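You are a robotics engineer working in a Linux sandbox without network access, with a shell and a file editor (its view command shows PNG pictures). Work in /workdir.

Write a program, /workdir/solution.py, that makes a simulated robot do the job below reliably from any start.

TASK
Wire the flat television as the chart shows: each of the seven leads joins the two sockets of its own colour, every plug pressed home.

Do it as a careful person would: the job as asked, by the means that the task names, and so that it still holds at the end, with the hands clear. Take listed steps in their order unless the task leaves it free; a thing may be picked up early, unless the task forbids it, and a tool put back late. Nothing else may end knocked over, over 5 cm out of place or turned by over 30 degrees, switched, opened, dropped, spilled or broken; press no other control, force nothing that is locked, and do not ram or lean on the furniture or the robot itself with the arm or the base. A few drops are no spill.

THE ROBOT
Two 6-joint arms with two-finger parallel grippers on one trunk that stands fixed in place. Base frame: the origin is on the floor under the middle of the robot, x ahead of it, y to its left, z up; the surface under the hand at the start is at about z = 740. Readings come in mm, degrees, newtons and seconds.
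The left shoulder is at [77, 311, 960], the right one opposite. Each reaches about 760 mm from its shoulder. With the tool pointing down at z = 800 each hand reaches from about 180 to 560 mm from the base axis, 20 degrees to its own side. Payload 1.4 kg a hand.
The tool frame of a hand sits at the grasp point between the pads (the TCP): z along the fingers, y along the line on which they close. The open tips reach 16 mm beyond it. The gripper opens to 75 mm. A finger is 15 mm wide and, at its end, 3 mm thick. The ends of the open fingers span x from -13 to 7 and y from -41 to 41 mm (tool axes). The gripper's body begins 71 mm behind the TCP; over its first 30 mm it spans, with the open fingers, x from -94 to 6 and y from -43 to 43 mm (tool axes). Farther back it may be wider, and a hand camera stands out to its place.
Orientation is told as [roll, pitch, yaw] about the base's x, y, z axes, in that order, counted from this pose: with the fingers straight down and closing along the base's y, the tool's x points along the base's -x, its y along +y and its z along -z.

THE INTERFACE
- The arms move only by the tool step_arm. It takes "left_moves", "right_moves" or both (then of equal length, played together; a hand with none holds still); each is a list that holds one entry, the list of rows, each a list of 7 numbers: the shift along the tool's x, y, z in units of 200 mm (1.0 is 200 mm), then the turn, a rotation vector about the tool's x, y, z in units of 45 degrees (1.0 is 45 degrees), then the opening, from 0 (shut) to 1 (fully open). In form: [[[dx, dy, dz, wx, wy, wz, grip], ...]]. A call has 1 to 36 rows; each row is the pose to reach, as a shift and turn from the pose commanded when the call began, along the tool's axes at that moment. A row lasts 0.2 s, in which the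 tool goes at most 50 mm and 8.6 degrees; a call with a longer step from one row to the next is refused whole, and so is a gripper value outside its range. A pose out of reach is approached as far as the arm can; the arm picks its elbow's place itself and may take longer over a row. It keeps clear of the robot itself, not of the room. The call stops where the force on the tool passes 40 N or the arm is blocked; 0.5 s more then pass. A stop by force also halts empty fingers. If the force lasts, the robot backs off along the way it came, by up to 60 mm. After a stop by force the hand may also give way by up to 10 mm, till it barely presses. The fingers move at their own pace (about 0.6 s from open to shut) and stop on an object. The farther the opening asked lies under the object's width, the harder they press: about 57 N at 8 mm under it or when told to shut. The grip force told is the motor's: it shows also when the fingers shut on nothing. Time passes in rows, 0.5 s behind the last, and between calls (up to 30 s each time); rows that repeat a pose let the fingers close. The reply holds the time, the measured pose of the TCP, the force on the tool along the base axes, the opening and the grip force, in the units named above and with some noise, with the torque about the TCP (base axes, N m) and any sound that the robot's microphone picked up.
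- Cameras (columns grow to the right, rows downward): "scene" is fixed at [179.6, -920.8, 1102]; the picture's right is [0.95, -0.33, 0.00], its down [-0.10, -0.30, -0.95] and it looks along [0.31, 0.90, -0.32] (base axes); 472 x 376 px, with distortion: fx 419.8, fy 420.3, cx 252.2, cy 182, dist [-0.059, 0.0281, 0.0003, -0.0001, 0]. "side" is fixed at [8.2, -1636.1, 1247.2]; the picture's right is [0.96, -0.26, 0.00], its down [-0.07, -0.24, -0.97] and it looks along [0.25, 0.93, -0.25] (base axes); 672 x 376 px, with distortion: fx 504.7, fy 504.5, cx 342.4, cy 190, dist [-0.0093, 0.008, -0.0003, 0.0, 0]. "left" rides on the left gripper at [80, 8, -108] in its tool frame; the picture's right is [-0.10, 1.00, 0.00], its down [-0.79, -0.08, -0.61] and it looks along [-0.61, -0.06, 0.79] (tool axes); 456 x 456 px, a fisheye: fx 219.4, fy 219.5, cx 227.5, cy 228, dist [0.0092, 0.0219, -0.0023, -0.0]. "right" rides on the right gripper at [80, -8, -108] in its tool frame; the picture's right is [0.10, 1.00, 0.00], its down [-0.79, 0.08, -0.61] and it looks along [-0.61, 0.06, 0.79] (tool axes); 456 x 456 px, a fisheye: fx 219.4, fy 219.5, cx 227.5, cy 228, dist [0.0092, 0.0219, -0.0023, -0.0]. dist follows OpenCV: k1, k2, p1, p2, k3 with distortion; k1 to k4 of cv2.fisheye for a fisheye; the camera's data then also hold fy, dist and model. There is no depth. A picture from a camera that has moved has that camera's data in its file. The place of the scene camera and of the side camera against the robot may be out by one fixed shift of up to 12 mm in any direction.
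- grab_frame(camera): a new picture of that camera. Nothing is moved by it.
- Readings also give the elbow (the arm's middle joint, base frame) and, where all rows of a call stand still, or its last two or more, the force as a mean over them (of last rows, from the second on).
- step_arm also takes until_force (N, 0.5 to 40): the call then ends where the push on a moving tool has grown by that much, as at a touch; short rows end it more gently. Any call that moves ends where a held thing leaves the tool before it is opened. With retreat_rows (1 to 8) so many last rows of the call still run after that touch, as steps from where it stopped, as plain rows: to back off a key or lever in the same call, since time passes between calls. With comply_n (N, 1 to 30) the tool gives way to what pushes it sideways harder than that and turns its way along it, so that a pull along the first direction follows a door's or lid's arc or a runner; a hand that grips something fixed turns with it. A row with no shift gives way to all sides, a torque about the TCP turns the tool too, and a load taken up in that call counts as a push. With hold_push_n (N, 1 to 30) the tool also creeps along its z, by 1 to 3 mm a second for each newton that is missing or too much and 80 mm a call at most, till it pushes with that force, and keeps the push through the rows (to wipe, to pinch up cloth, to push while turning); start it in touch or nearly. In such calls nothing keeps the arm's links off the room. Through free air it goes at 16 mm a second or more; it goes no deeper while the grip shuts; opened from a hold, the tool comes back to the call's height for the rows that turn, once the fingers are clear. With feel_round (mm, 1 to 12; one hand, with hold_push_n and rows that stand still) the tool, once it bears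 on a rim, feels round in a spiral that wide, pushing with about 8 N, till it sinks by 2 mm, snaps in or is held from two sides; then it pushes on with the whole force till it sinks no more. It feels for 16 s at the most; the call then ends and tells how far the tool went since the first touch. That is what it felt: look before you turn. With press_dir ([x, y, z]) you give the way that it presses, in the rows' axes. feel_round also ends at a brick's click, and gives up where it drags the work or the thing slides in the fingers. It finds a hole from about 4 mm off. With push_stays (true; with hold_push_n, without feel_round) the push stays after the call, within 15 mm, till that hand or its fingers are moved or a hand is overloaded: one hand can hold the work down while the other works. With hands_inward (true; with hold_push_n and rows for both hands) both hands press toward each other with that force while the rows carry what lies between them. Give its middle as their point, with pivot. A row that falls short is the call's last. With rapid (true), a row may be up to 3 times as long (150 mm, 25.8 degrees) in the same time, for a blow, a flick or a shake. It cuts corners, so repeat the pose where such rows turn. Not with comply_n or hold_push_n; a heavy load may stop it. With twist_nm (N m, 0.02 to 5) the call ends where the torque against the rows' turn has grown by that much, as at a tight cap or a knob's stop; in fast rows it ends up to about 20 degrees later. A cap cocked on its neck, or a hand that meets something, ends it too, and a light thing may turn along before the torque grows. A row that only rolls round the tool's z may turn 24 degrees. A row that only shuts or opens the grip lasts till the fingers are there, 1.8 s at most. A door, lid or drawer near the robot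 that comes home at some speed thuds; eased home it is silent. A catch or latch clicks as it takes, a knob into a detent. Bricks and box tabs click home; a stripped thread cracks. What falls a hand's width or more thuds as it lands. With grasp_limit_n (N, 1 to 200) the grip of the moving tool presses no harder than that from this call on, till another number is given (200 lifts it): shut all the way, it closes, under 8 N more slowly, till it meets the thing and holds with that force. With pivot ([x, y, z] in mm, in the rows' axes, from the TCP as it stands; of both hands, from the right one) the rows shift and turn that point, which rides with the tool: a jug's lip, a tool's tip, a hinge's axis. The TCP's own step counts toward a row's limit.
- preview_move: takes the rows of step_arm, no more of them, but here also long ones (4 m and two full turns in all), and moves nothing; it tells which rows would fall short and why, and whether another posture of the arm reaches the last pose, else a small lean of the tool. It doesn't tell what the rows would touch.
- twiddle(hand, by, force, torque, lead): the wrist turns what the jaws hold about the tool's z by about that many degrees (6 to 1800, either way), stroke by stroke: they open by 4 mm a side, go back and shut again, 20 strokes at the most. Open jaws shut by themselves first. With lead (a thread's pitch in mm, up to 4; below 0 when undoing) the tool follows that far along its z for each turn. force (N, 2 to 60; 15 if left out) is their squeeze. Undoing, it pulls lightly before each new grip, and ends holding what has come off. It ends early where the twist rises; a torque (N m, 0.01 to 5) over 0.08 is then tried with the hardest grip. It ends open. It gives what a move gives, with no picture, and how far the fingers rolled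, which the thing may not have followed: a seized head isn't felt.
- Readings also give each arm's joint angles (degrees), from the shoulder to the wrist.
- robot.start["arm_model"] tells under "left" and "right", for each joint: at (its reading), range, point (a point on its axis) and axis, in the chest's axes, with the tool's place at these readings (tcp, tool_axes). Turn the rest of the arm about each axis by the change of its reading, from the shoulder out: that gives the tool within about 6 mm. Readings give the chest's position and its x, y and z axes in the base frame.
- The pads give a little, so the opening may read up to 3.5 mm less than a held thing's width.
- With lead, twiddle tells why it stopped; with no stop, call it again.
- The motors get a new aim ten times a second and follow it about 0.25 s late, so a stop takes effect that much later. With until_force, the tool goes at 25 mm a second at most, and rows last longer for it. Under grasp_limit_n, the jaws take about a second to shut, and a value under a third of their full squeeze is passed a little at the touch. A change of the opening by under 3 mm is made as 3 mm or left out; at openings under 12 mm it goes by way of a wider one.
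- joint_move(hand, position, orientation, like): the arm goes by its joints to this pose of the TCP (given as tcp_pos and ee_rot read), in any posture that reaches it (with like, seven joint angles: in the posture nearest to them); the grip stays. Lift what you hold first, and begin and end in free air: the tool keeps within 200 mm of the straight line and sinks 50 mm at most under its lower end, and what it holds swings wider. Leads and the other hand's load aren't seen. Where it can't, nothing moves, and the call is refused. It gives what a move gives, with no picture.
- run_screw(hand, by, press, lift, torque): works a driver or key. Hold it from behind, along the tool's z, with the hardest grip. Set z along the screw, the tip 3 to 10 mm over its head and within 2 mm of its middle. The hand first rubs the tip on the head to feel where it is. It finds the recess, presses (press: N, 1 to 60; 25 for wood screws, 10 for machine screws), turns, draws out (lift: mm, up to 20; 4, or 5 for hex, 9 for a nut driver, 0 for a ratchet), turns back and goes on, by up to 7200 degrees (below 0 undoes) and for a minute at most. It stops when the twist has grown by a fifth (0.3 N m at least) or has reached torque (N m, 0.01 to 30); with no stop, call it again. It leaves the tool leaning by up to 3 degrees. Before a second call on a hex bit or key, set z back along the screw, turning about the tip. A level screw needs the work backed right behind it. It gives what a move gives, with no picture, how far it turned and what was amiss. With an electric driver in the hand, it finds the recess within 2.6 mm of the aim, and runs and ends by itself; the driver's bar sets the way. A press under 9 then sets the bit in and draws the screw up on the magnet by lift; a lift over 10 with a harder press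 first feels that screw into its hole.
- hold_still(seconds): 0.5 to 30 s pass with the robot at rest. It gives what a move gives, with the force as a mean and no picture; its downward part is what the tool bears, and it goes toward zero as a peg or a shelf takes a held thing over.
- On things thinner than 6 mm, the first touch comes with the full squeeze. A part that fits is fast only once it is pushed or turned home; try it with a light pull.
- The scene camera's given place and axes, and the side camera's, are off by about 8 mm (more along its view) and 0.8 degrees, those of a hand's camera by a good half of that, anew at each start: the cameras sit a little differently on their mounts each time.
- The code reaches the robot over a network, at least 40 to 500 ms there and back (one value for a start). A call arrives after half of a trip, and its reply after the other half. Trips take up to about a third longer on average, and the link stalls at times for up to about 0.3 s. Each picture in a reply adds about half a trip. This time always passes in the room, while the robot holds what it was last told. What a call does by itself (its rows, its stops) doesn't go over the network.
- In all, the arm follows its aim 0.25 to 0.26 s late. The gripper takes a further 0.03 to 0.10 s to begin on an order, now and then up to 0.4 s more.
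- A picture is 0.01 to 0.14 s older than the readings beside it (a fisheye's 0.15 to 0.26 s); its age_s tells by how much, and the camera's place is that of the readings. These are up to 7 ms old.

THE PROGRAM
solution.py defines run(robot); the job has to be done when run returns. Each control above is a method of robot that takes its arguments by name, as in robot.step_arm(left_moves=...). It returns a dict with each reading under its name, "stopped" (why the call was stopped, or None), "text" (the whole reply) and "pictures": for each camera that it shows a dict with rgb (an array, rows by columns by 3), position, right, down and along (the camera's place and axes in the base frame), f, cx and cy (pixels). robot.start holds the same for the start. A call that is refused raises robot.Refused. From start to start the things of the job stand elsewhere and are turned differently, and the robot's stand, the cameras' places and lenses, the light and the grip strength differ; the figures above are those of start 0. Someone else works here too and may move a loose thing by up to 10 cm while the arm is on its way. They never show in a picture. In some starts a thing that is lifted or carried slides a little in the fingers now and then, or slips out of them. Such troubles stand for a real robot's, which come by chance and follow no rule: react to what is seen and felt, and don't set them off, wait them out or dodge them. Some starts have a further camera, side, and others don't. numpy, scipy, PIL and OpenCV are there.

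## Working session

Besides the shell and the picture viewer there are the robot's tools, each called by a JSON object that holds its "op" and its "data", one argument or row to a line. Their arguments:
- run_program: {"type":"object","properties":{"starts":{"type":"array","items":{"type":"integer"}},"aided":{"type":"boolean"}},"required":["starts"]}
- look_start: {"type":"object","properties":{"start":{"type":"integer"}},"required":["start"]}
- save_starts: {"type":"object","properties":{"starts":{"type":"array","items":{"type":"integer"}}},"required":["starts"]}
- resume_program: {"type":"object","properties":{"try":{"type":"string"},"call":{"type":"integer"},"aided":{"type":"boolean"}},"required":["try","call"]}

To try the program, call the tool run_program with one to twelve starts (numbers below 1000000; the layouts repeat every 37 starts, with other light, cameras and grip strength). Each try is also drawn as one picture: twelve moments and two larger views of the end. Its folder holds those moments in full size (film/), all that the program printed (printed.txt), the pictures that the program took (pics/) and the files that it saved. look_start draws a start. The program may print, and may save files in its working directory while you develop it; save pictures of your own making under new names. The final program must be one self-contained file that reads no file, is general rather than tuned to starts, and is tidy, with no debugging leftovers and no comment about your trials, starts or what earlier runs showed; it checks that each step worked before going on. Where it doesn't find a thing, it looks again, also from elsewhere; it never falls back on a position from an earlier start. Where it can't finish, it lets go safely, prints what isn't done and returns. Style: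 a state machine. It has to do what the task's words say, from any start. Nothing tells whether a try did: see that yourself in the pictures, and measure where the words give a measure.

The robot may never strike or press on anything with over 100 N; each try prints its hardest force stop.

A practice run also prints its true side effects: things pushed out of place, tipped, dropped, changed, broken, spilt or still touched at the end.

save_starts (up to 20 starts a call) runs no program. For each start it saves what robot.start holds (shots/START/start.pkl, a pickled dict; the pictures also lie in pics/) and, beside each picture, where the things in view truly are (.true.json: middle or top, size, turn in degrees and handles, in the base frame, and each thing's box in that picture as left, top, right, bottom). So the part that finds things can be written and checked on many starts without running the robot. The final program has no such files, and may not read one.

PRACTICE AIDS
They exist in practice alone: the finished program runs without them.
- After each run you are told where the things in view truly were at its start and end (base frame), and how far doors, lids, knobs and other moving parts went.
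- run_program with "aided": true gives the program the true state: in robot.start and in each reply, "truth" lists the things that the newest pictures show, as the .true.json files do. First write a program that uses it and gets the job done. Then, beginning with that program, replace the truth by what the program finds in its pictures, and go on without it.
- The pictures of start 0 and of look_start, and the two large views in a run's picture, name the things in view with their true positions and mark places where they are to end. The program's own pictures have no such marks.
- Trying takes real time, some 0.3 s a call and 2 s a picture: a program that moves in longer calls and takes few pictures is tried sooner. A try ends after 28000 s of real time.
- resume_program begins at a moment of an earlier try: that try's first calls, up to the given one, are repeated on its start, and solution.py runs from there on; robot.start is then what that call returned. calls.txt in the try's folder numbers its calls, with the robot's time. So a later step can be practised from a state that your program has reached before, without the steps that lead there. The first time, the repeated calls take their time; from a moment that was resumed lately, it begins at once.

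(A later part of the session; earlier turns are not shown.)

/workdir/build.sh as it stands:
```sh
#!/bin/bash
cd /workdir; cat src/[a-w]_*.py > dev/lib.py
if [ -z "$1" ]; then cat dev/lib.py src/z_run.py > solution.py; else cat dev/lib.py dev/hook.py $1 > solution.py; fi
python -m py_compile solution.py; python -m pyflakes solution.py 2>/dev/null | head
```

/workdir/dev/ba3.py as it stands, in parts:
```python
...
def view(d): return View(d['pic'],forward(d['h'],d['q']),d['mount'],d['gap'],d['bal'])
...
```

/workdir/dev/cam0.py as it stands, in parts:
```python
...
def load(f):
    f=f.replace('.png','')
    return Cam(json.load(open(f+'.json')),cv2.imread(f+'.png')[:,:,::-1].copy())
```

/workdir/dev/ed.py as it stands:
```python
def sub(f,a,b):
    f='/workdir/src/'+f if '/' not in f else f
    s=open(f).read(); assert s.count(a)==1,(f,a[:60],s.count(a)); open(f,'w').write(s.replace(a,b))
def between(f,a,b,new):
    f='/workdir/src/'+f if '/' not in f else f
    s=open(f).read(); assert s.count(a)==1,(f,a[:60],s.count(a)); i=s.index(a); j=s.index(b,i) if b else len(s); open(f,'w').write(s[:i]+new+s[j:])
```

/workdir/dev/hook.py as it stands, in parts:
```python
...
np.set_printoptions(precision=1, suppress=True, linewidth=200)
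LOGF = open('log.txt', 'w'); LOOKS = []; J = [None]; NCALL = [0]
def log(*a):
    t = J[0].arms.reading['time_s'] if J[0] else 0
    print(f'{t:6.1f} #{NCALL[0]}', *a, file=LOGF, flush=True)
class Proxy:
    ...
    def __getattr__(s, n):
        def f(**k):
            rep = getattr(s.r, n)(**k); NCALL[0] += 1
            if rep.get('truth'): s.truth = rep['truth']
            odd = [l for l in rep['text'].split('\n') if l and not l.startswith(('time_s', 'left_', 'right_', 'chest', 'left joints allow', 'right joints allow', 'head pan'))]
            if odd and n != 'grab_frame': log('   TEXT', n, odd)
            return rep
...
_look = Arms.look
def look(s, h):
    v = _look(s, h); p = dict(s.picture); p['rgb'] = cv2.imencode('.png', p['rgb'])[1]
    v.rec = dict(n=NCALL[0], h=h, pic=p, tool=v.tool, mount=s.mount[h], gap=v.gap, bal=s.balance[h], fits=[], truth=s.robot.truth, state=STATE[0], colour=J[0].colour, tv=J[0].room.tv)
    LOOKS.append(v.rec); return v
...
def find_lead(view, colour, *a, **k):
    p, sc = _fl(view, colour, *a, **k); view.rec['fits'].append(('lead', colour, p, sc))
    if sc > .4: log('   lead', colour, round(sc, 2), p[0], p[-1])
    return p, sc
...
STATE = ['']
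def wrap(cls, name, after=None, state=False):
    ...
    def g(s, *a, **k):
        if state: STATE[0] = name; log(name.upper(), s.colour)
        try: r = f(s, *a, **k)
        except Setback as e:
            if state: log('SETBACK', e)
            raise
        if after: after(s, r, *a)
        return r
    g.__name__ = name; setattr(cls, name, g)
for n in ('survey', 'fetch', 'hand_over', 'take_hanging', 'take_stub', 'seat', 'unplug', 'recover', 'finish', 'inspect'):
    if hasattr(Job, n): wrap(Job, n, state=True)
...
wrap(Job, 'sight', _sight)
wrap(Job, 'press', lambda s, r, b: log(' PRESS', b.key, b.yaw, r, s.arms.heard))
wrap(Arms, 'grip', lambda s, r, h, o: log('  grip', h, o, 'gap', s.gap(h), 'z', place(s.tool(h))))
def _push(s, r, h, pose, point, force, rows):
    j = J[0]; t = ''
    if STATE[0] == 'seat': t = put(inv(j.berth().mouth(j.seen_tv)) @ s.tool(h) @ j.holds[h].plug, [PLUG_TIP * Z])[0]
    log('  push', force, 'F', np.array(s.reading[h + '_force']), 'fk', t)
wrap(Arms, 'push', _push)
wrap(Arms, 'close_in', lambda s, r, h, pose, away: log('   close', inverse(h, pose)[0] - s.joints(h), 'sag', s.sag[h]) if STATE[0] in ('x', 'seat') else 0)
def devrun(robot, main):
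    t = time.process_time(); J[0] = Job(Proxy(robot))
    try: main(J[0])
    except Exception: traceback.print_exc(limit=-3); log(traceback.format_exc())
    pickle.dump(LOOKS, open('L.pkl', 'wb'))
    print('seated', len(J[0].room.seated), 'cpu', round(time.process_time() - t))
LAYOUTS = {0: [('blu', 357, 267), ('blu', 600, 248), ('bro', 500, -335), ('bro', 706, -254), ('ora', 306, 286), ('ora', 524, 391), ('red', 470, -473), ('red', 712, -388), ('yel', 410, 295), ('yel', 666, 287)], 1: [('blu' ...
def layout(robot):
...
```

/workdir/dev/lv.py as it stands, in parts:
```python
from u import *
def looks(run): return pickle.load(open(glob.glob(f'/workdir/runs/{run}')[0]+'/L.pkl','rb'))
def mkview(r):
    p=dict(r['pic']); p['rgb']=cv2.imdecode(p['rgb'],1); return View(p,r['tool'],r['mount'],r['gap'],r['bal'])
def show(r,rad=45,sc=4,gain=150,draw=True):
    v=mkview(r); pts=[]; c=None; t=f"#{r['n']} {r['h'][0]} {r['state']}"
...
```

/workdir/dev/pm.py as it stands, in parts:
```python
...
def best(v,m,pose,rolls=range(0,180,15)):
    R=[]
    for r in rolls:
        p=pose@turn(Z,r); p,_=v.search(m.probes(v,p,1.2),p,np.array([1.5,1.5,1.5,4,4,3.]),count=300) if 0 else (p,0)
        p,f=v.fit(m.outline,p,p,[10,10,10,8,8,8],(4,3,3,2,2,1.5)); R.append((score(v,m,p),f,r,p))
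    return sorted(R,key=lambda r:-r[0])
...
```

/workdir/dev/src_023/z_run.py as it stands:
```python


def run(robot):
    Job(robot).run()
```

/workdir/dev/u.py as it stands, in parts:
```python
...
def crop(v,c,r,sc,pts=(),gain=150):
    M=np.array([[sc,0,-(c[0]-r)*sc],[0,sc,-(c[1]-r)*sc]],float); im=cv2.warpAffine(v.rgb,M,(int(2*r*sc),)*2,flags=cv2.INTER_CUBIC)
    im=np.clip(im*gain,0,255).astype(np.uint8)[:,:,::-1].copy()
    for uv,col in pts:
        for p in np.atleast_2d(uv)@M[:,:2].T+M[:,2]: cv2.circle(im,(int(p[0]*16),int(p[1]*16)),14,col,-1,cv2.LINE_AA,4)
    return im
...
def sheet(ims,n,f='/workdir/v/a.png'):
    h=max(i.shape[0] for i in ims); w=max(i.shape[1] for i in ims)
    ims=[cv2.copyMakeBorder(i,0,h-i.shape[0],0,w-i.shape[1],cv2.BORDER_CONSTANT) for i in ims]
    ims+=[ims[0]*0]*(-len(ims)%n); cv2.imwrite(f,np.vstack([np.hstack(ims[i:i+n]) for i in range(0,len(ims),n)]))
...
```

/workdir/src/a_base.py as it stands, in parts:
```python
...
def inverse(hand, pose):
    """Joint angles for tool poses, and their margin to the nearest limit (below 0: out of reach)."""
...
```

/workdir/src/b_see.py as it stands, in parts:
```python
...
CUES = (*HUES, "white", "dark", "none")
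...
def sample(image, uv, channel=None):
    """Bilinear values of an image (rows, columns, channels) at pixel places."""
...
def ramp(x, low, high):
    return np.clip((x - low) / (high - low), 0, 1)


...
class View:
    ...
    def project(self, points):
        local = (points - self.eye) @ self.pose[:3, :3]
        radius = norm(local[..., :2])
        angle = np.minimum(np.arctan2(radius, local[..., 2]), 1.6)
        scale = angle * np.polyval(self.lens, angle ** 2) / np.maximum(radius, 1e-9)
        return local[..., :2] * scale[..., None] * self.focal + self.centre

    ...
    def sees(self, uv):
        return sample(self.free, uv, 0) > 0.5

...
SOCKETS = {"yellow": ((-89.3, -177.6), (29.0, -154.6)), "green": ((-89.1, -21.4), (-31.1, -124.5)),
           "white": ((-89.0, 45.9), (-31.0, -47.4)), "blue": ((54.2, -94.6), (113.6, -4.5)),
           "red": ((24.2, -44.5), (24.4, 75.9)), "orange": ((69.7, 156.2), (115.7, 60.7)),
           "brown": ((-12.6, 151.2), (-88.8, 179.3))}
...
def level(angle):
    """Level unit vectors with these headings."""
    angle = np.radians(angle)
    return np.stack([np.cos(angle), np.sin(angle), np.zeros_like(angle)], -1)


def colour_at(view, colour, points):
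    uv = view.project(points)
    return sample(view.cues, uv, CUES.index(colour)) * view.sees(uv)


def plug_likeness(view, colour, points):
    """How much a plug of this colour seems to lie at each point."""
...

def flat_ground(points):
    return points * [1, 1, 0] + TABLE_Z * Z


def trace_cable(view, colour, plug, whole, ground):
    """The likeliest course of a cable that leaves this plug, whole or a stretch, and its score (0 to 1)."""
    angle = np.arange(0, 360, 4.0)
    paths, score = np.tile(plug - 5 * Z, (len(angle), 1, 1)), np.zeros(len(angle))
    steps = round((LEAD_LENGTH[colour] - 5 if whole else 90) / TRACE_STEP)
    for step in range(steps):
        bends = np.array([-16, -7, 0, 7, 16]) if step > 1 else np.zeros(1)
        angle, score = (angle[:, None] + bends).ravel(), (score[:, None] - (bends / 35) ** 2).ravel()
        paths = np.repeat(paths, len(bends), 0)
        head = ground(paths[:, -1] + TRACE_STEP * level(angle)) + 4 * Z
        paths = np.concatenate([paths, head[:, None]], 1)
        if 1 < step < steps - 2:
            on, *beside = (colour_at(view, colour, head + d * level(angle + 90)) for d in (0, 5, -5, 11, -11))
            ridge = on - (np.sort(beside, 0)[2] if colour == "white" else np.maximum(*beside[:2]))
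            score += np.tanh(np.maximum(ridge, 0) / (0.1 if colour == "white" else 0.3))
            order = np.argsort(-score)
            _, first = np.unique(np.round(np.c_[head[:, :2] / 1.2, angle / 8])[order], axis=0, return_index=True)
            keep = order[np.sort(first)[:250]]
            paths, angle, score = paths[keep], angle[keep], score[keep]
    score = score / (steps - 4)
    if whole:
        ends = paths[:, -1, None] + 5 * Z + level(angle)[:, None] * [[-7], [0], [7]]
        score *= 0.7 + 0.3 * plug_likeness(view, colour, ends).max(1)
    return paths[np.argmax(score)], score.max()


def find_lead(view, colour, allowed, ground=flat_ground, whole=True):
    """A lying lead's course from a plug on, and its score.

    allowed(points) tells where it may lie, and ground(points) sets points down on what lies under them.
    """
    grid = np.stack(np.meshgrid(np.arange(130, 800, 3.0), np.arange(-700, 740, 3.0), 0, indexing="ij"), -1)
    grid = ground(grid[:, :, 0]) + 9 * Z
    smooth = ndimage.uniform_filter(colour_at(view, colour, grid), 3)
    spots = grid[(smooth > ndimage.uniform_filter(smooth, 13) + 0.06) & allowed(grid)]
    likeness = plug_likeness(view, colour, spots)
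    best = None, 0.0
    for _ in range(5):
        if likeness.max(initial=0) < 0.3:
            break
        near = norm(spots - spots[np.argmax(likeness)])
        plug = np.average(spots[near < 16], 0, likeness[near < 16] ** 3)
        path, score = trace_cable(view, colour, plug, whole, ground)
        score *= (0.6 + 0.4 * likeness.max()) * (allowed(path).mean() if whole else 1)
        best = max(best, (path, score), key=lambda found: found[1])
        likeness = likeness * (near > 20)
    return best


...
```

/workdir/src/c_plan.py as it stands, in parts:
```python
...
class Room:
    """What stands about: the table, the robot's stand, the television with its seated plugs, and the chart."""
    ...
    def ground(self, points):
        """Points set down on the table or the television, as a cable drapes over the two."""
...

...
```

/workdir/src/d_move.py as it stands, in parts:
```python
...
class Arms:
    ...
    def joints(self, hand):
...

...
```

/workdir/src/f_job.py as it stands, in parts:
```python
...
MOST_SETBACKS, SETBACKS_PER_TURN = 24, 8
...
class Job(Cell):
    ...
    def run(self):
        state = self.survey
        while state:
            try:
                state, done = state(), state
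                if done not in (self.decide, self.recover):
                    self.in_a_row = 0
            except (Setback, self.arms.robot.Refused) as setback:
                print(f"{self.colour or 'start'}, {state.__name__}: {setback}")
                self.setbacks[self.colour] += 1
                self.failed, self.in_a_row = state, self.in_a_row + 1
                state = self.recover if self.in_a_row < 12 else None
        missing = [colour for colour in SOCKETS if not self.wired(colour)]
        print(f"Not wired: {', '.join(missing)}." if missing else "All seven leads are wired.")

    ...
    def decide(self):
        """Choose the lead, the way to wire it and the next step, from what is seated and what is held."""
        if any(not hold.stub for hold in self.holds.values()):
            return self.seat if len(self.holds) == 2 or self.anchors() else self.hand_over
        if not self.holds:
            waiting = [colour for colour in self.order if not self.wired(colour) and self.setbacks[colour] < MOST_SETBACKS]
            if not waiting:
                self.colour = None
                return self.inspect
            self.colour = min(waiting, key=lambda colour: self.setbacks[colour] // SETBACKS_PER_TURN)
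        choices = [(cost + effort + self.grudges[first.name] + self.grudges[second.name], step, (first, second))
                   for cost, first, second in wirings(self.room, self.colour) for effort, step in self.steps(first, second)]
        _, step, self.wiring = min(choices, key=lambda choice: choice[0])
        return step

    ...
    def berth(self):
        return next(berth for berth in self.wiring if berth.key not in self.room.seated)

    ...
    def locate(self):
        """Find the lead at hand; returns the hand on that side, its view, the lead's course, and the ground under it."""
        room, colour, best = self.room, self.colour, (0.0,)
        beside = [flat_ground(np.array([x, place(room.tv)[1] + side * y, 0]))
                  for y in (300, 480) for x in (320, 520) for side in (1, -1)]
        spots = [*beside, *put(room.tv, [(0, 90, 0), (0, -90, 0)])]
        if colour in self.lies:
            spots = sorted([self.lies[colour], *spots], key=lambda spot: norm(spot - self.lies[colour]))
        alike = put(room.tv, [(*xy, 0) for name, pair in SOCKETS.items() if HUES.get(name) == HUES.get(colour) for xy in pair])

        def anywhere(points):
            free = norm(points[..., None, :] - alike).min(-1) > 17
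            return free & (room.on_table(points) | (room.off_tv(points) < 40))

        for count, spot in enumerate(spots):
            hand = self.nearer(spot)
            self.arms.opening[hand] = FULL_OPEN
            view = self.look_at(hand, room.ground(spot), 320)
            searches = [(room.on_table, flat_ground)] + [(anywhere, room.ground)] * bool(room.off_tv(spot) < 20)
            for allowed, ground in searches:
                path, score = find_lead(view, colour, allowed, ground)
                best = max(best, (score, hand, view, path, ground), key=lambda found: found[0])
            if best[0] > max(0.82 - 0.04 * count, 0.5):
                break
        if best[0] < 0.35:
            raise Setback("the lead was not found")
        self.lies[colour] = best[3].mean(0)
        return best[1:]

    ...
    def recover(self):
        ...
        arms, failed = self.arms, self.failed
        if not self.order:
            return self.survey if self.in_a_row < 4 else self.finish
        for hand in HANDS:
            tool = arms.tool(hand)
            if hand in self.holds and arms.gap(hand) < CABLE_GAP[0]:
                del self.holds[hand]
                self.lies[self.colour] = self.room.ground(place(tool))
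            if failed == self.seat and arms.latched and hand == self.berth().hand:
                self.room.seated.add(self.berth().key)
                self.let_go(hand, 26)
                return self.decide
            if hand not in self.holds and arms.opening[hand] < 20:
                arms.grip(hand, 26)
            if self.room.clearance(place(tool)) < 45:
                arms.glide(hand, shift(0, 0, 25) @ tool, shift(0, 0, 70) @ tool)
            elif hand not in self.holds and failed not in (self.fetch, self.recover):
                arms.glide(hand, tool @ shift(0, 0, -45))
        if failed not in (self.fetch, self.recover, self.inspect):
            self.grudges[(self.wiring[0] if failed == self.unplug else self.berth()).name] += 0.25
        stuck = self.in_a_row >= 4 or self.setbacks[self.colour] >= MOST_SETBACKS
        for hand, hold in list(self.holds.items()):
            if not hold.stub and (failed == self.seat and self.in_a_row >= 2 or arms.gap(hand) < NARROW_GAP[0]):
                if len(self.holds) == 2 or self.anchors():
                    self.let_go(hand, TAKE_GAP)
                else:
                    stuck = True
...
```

```bash
cd /workdir/dev; python - <<'E'
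from ed import *
sub('f_job.py','state = self.recover if self.in_a_row < 12 else None','state = self.recover if self.setbacks[self.colour] < MOST_SETBACKS + 6 else None')
sub('f_job.py','''            self.colour = min(waiting, key=lambda colour: self.setbacks[colour] // SETBACKS_PER_TURN)
''','''            colour = min(waiting, key=lambda colour: self.setbacks[colour] // SETBACKS_PER_TURN)
            self.colour, self.in_a_row = colour, self.in_a_row * (colour == self.colour)
''')
sub('f_job.py','return next(berth for berth in self.wiring if berth.key not in self.room.seated)','return self.wiring[self.wiring[0].key in self.room.seated]')
sub('f_job.py','if failed == self.seat and arms.latched and hand == self.berth().hand:','if failed == self.seat and arms.latched and hand in self.holds and not self.holds[hand].stub:')
sub('f_job.py','if failed not in (self.fetch, self.recover, self.inspect):','if failed in (self.take_hanging, self.take_stub, self.seat, self.unplug):')
H='/workdir/dev/hook.py'
sub(H,"""    v = _look(s, h); p = dict(s.picture); p['rgb'] = cv2.imencode('.png', p['rgb'])[1]
""","""    v = _look(s, h); p = dict(s.picture); p['rgb'] = None
""")
sub(H,"""            rep = getattr(s.r, n)(**k); NCALL[0] += 1
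""","""            if NCALL[0] >= CAP[0]: raise KeyError('cap')
            t0 = time.time(); rep = getattr(s.r, n)(**k); NCALL[0] += 1; WALL[n] += time.time() - t0; WALL['n' + n] += 1
""")
sub(H,"NCALL = [0]\n","NCALL = [0]; CAP = [99999]; WALL = Counter()\n")
sub(H,"'unplug', 'recover',","'unplug', 'lay_down', 'recover',")
sub(H,"log(name.upper(), s.colour)","log(name.upper(), s.colour, [b.name for b in s.wiring or ()] if name != 'recover' else '', {h: (round(v.stub), round(v.tilt), round(v.roll)) for h, v in s.holds.items()})")
sub(H,"wrap(Job, 'press', lambda s, r, b: log(' PRESS', b.key, b.yaw, r, s.arms.heard))","wrap(Job, 'press', lambda s, r, b: log(' PRESS', b.key, b.yaw, r, s.arms.latched))\nwrap(Job, 'enter', lambda s, r, b, aim, leans: log(' ENTER', b.name, aim, leans, r))")
between(H,"def _push(","wrap(Arms, 'close_in'","""wrap(Arms, 'push', lambda s, r, h, *st: log('  push', st[-1][2], 'F', np.array(s.reading[h + '_force'])))
""")
sub(H,"wrap(Arms, 'close_in', lambda s, r, h, pose, away: log('   close', inverse(h, pose)[0] - s.joints(h), 'sag', s.sag[h]) if STATE[0] in ('x', 'seat') else 0)\n","")
sub(H,"""    except Exception: traceback.print_exc(limit=-3); log(traceback.format_exc())
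""","""    except Exception as e: print(repr(e)[:150]); log(traceback.format_exc())
""")
sub(H,"""    print('seated', len(J[0].room.seated), 'cpu', round(time.process_time() - t))
""","""    print('seated', len(J[0].room.seated), 'cpu', round(time.process_time() - t)); log('WALL', {k: round(v) for k, v in WALL.items()})
_print = print
def print(*a, **k):
    if k or not str(a[0]).split(',')[0] in (*SOCKETS, 'start'): _print(*a, **k)
""")
sub(H,"if sc > .4: log('   lead'","if sc > .3: log('   lead'")
sub('/workdir/dev/lv.py',"def looks(run): return pickle.load(open(glob.glob(f'/workdir/runs/{run}')[0]+'/L.pkl','rb'))","""def looks(run):
    d=glob.glob(f'/workdir/runs/{run}')[0]; L=pickle.load(open(d+'/L.pkl','rb'))
    for r in L: r['dir']=d
    return L""")
sub('/workdir/dev/lv.py',"p['rgb']=cv2.imdecode(p['rgb'],1);","""p['rgb']=cv2.imdecode(p['rgb'],1) if p['rgb'] is not None else cv2.imread(f"{r['dir']}/pics/{r['n']:03d}_{r['h']}.png")[:,:,::-1];""")
E
cat > x2.py <<'E'
_po = plan_order
def plan_order(room, nearer):
    k = int(abs(room.tv[0, 3]) / 9) + int(abs(room.tv[1, 3]) / 9); names = list(SOCKETS); pick = {names[(k + 2 * i) % 7] for i in range(3)}
    p = _po(room, nearer); log(p, J[0].arms.offset); return [c for c in p if c in pick]
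def run(robot):
    CAP[0] = 330
    devrun(robot, lambda j: j.run())
E
cd ..; ./build.sh dev/x2.py; cd dev; python - <<'E'
from lv import *
L=looks('023_start2'); print([(r['n'],r['h']) for r in L[:4]]); print(sorted(os.listdir('/workdir/runs/023_start2/pics'))[6:16])
r=L[5]; a=cv2.imdecode(r['pic']['rgb'],1); b=cv2.imread(f"{r['dir']}/pics/{r['n']:03d}_{r['h']}.png")[:,:,::-1]; print(abs(a.astype(int)-b).max())
# lead finder scores on survey pictures
import collections
for run in ['019_start0','019_start12','019_start15','019_start18','023_start17','023_start9']:
    L=looks(run); room=Room(); S=[r for r in L if any(f[0]=='lead' for f in r['fits']) and r['state']=='survey']
    room.tv=S[-1]['tv']; out=collections.defaultdict(list); t=time.process_time()
    for r in S:
        v=mkview(r)
        for c in SOCKETS:
            p,s=find_lead(v,c,room.on_table)
            if s>.35: out[c[:3]].append(f"{s:.2f}@{p.mean(0)[0]:.0f},{p.mean(0)[1]:.0f}")
    print(run,dict(out),round(time.process_time()-t))
E
```

```text
[(4, 'left'), (6, 'right'), (8, 'left'), (10, 'left')]
['000_side.json', '000_side.png', '004_left.json', '004_left.png', '007_right.json', '007_right.png', '010_left.json', '010_left.png', '013_left.json', '013_left.png'][ WARN:0@0.381] global loadsave.cpp:275 findDecoder imread_('/workdir/runs/023_start2/pics/014_left.png'): can't open/read file: check file path/integrity
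Traceback (most recent call last):
  File "<stdin>", line 3, in <module>
TypeError: 'NoneType' object is not subscriptable
```

```bash
cd /workdir/dev; python - <<'E'
from ed import *
sub('/workdir/dev/lv.py',"    for r in L: r['dir']=d\n","    fs=sorted((f for f in glob.glob(d+'/pics/*.png') if '/000_' not in f),key=lambda f:int(os.path.basename(f).split('_')[0]))\n    for r,f in zip(L,fs): r['file']=f\n")
sub('/workdir/dev/lv.py',"""cv2.imread(f"{r['dir']}/pics/{r['n']:03d}_{r['h']}.png")""","cv2.imread(r['file'])")
E
python - <<'E'
from lv import *
L=looks('023_start2')
r=L[-1]; a=cv2.imdecode(r['pic']['rgb'],1); b=cv2.imread(r['file'])[:,:,::-1]; print(abs(a.astype(int)-b).max())
import collections
for run in ['019_start0','019_start12','019_start15','019_start18','023_start17','023_start9']:
    try: L=looks(run)
    except Exception as e: print(run,e); continue
    room=Room(); S=[r for r in L if any(f[0]=='lead' for f in r['fits']) and r['state']=='survey']
    room.tv=S[-1]['tv']; out=collections.defaultdict(list); t=time.process_time()
    for r in S:
        v=mkview(r)
        for c in SOCKETS:
            p,s=find_lead(v,c,room.on_table)
            if s>.35: out[c[:3]].append(f"{s:.2f}@{p.mean(0)[0]:.0f},{p.mean(0)[1]:.0f}")
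    print(run,dict(out),round(time.process_time()-t))
E
```

```text
0
019_start0 [Errno 2] No such file or directory: '/workdir/runs/019_start0/L.pkl'
019_start12 [Errno 2] No such file or directory: '/workdir/runs/019_start12/L.pkl'
019_start15 [Errno 2] No such file or directory: '/workdir/runs/019_start15/L.pkl'
019_start18 [Errno 2] No such file or directory: '/workdir/runs/019_start18/L.pkl'
023_start17 {'yel': ['0.77@526,254', '0.84@526,254'], 'gre': ['0.85@428,374', '0.57@449,372'], 'whi': ['0.64@488,231', '0.83@501,-310', '0.70@493,232', '0.87@501,-310'], 'blu': ['0.73@507,244', '0.79@510,242'], 'ora': ['0.98@412,334', '0.49@413,335'], 'bro': ['0.61@438,331', '0.54@395,-347', '0.41@391,337', '0.36@397,-339'], 'red': ['0.84@504,-384', '0.95@513,-386']} 21
023_start9 {'yel': ['0.95@442,387', '0.62@448,387'], 'gre': ['0.77@589,389', '0.89@580,391'], 'blu': ['0.95@433,341', '0.60@438,341'], 'ora': ['0.97@428,490', '0.55@431,490'], 'bro': ['0.60@455,486', '0.42@514,486'], 'whi': ['0.88@525,-236', '0.86@513,-238'], 'red': ['0.59@495,-361', '0.88@500,-365']} 20
```

```bash
cd /workdir/dev; cat > t2.py <<'E'
from lv import *
ims=[]
for run in ['023_start17','023_start9','023_start2','023_start6']:
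    L=looks(run); S=[r for r in L if any(f[0]=='lead' for f in r['fits']) and r['state']=='survey']
    for col,h in (('brown','right'),('orange','left')):
        for r in [r for r in S if r['h']==h]:
            v=mkview(r); T=[np.array(t['centre']) for t in r['truth'] if t['name']==col+' plug']
            out=[]
            for t in T:
                g=t+np.array([(x,y,0) for x in range(-15,16,1) for y in range(-15,16,1)]); uv=v.project(g)
                if not v.sees(uv).all(): continue
                c=sample(v.cues,uv,CUES.index(col)); rgb=sample(v.rgb,uv); k=np.argsort(-np.ptp(rgb,axis=1)*(c>.3))[:60]
                bg=np.median(rgb[:,1]); out.append(f"{np.round(rgb[k].mean(0)/bg,2)} bg{bg:.2f} like {plug_likeness(v,'brown',g).max():.2f}/{plug_likeness(v,'orange',g).max():.2f}")
            print(run[9:],col,out)
            if len(T)==2 and col=='brown' and len(ims)<8: ims.append(crop(v,v.project((T[0]+T[1])/2),95,1.7))
sheet(ims,4)
E
python t2.py
```

```text
17 brown ['[1.15 0.94 0.82] bg0.75 like 1.00/0.00', '[0.79 0.6  0.47] bg1.06 like 1.00/0.00']
17 brown ['[0.89 0.64 0.48] bg0.72 like 1.00/0.00']
17 orange ['[1.69 1.07 0.68] bg0.73 like 0.97/1.00', '[1.33 0.83 0.47] bg0.89 like 0.00/1.00']
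17 orange ['[1.41 0.85 0.48] bg0.90 like 0.00/1.00']
9 brown ['[0.83 0.59 0.45] bg1.01 like 1.00/0.00', '[0.73 0.54 0.41] bg1.01 like 1.00/0.00']
9 brown ['[1.02 0.73 0.57] bg0.69 like 1.00/0.00', '[0.79 0.55 0.4 ] bg0.92 like 1.00/0.00']
9 orange ['[1.45 0.81 0.39] bg0.73 like 1.00/1.00', '[0.96 1.01 0.98] bg0.91 like 0.00/0.87']
9 orange ['[1.07 0.96 0.84] bg0.86 like 0.00/1.00']
2 brown ['[0.97 0.66 0.48] bg0.70 like 1.00/0.00', '[1.04 0.77 0.64] bg0.71 like 1.00/0.00']
2 brown []
2 orange ['[1.92 1.02 0.42] bg0.62 like 0.00/1.00', '[1.83 0.97 0.36] bg0.61 like 0.00/1.00']
2 orange ['[1.91 0.98 0.32] bg0.55 like 0.00/1.00']
6 brown ['[1.12 0.83 0.68] bg0.56 like 1.00/0.00']
6 brown ['[1.21 0.99 0.87] bg0.71 like 1.00/0.00', '[1.14 0.78 0.55] bg0.58 like 1.00/0.13']
6 orange ['[1.7  0.99 0.52] bg0.69 like 0.00/1.00', '[1.79 1.   0.41] bg0.65 like 0.00/1.00']
6 orange ['[1.8  1.02 0.4 ] bg0.70 like 0.00/1.00']
```

View /workdir/v/a.png

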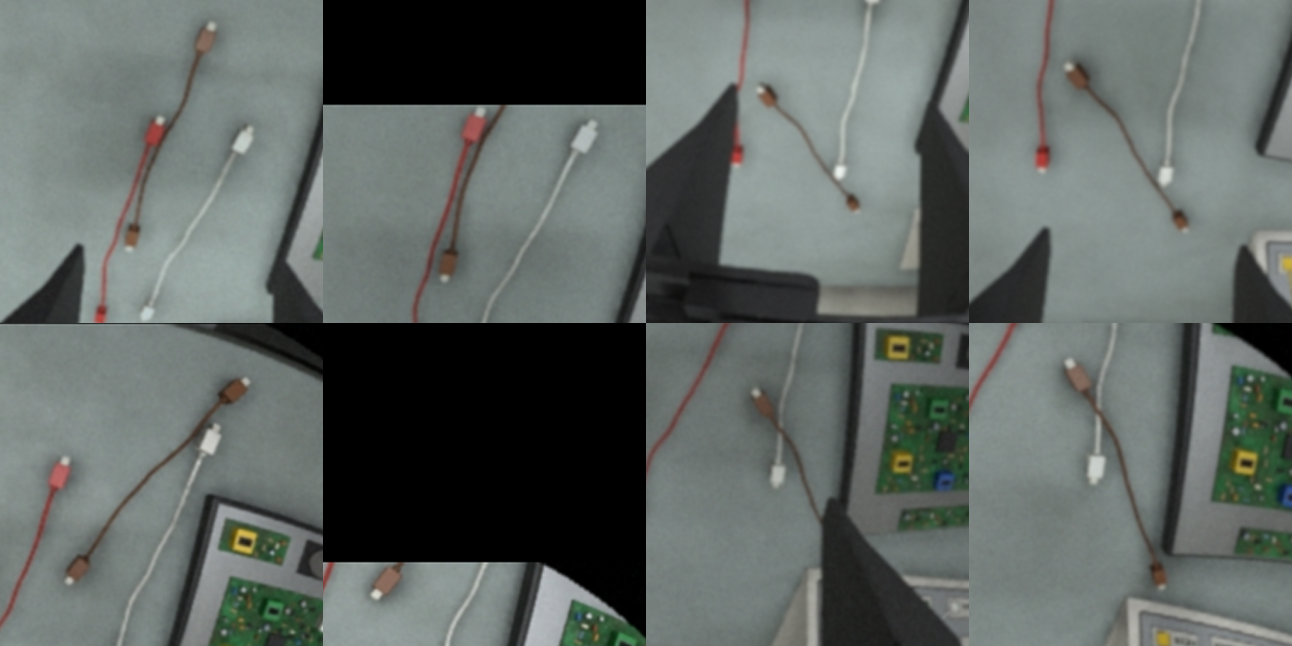

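```bash
cd /workdir/dev; python - <<'E'
from ed import *
sub('b_see.py','''            on, *beside = (colour_at(view, colour, head + d * level(angle + 90)) for d in (0, 5, -5, 11, -11))
            ridge = on - (np.sort(beside, 0)[2] if colour == "white" else np.maximum(*beside[:2]))
            score += np.tanh(np.maximum(ridge, 0) / (0.1 if colour == "white" else 0.3))
''','''            score += cable_likeness(view, colour, head, level(angle + 90))
''')
sub('b_see.py','''def flat_ground(''','''def cable_likeness(view, colour, points, across):
    """How much a cable of this colour seems to run through each point."""
    if colour == "brown":
        # So thin, brown shows little hue; but no other cable is both warmer and less red than the ground.
        uv = view.project(points + np.multiply.outer([0, 6, -6], across))
        on, *beside = np.log(sample(view.rgb, uv) + 0.05)
        red, green, blue = np.moveaxis(on - beside, -1, 0)
        ridge = np.minimum((red - blue) / 0.1, (0.25 * (red - blue) - red) / 0.1) * ramp(red - green - 1.2 * (green - blue), 0.2, 0.05)
        return np.tanh(np.maximum(ridge, 0)).mean(0) ** 2 * view.sees(uv[0])
    offsets = (0, 5, -5, 11, -11) if colour == "white" else (0, 5, -5)
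    on, *beside = colour_at(view, colour, points + np.multiply.outer(offsets, across))
    return np.tanh(np.maximum(on - np.sort(beside, 0)[len(beside) // 2], 0) / (0.1 if colour == "white" else 0.3))


def flat_ground(''')
sub('b_see.py','if likeness.max(initial=0) < 0.3:','if likeness.max(initial=0) < 0.3 or best[1] > 0.9:')
E
cd ..; ./build.sh dev/x2.py; cd dev; cat > t3.py <<'E'
from lv import *
import collections
for run in sys.argv[2:]:
    L=looks(run); room=Room(); S=[r for r in L if any(f[0]=='lead' for f in r['fits']) and r['state']=='survey']
    room.tv=S[-1]['tv']; out=collections.defaultdict(list); t=time.process_time()
    for r in S:
        v=mkview(r)
        for c in sys.argv[1].split(','):
            p,s=find_lead(v,c,room.on_table)
            if s>.25: out[c[:3]].append(f"{s:.2f}@{p.mean(0)[0]:.0f},{p.mean(0)[1]:.0f}")
    print(run,dict(out),round(time.process_time()-t))
E
python t3.py brown,orange,white 023_start17 023_start9 023_start2 023_start6
```

```text
023_start17 {'ora': ['0.97@407,335', '0.49@413,335'], 'whi': ['0.64@488,231', '0.83@501,-310', '0.70@493,232', '0.87@501,-310'], 'bro': ['0.59@403,-345', '0.26@413,-339']} 12
023_start9 {'ora': ['0.96@425,490', '0.55@431,490'], 'bro': ['0.38@611,-269', '0.60@613,-274'], 'whi': ['0.88@525,-236', '0.86@513,-238']} 9
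023_start2 {'ora': ['0.93@418,482', '0.51@421,483'], 'whi': ['0.29@500,-338', '0.92@356,-237', '0.31@379,-233'], 'bro': ['0.95@284,-255']} 8
023_start6 {'ora': ['0.98@316,423'], 'whi': ['0.56@760,-328', '0.74@346,-248', '0.56@699,-287', '0.28@363,-243'], 'bro': ['0.37@485,-208', '0.77@473,-215']} 8
```

```bash
cd /workdir/dev; python - <<'E'
from ed import *
sub('f_job.py','max(0.82 - 0.04 * count, 0.5)','max(0.74 - 0.04 * count, 0.5)')
E
cd ..; ./build.sh dev/x2.py
```

```text
(no output)
```

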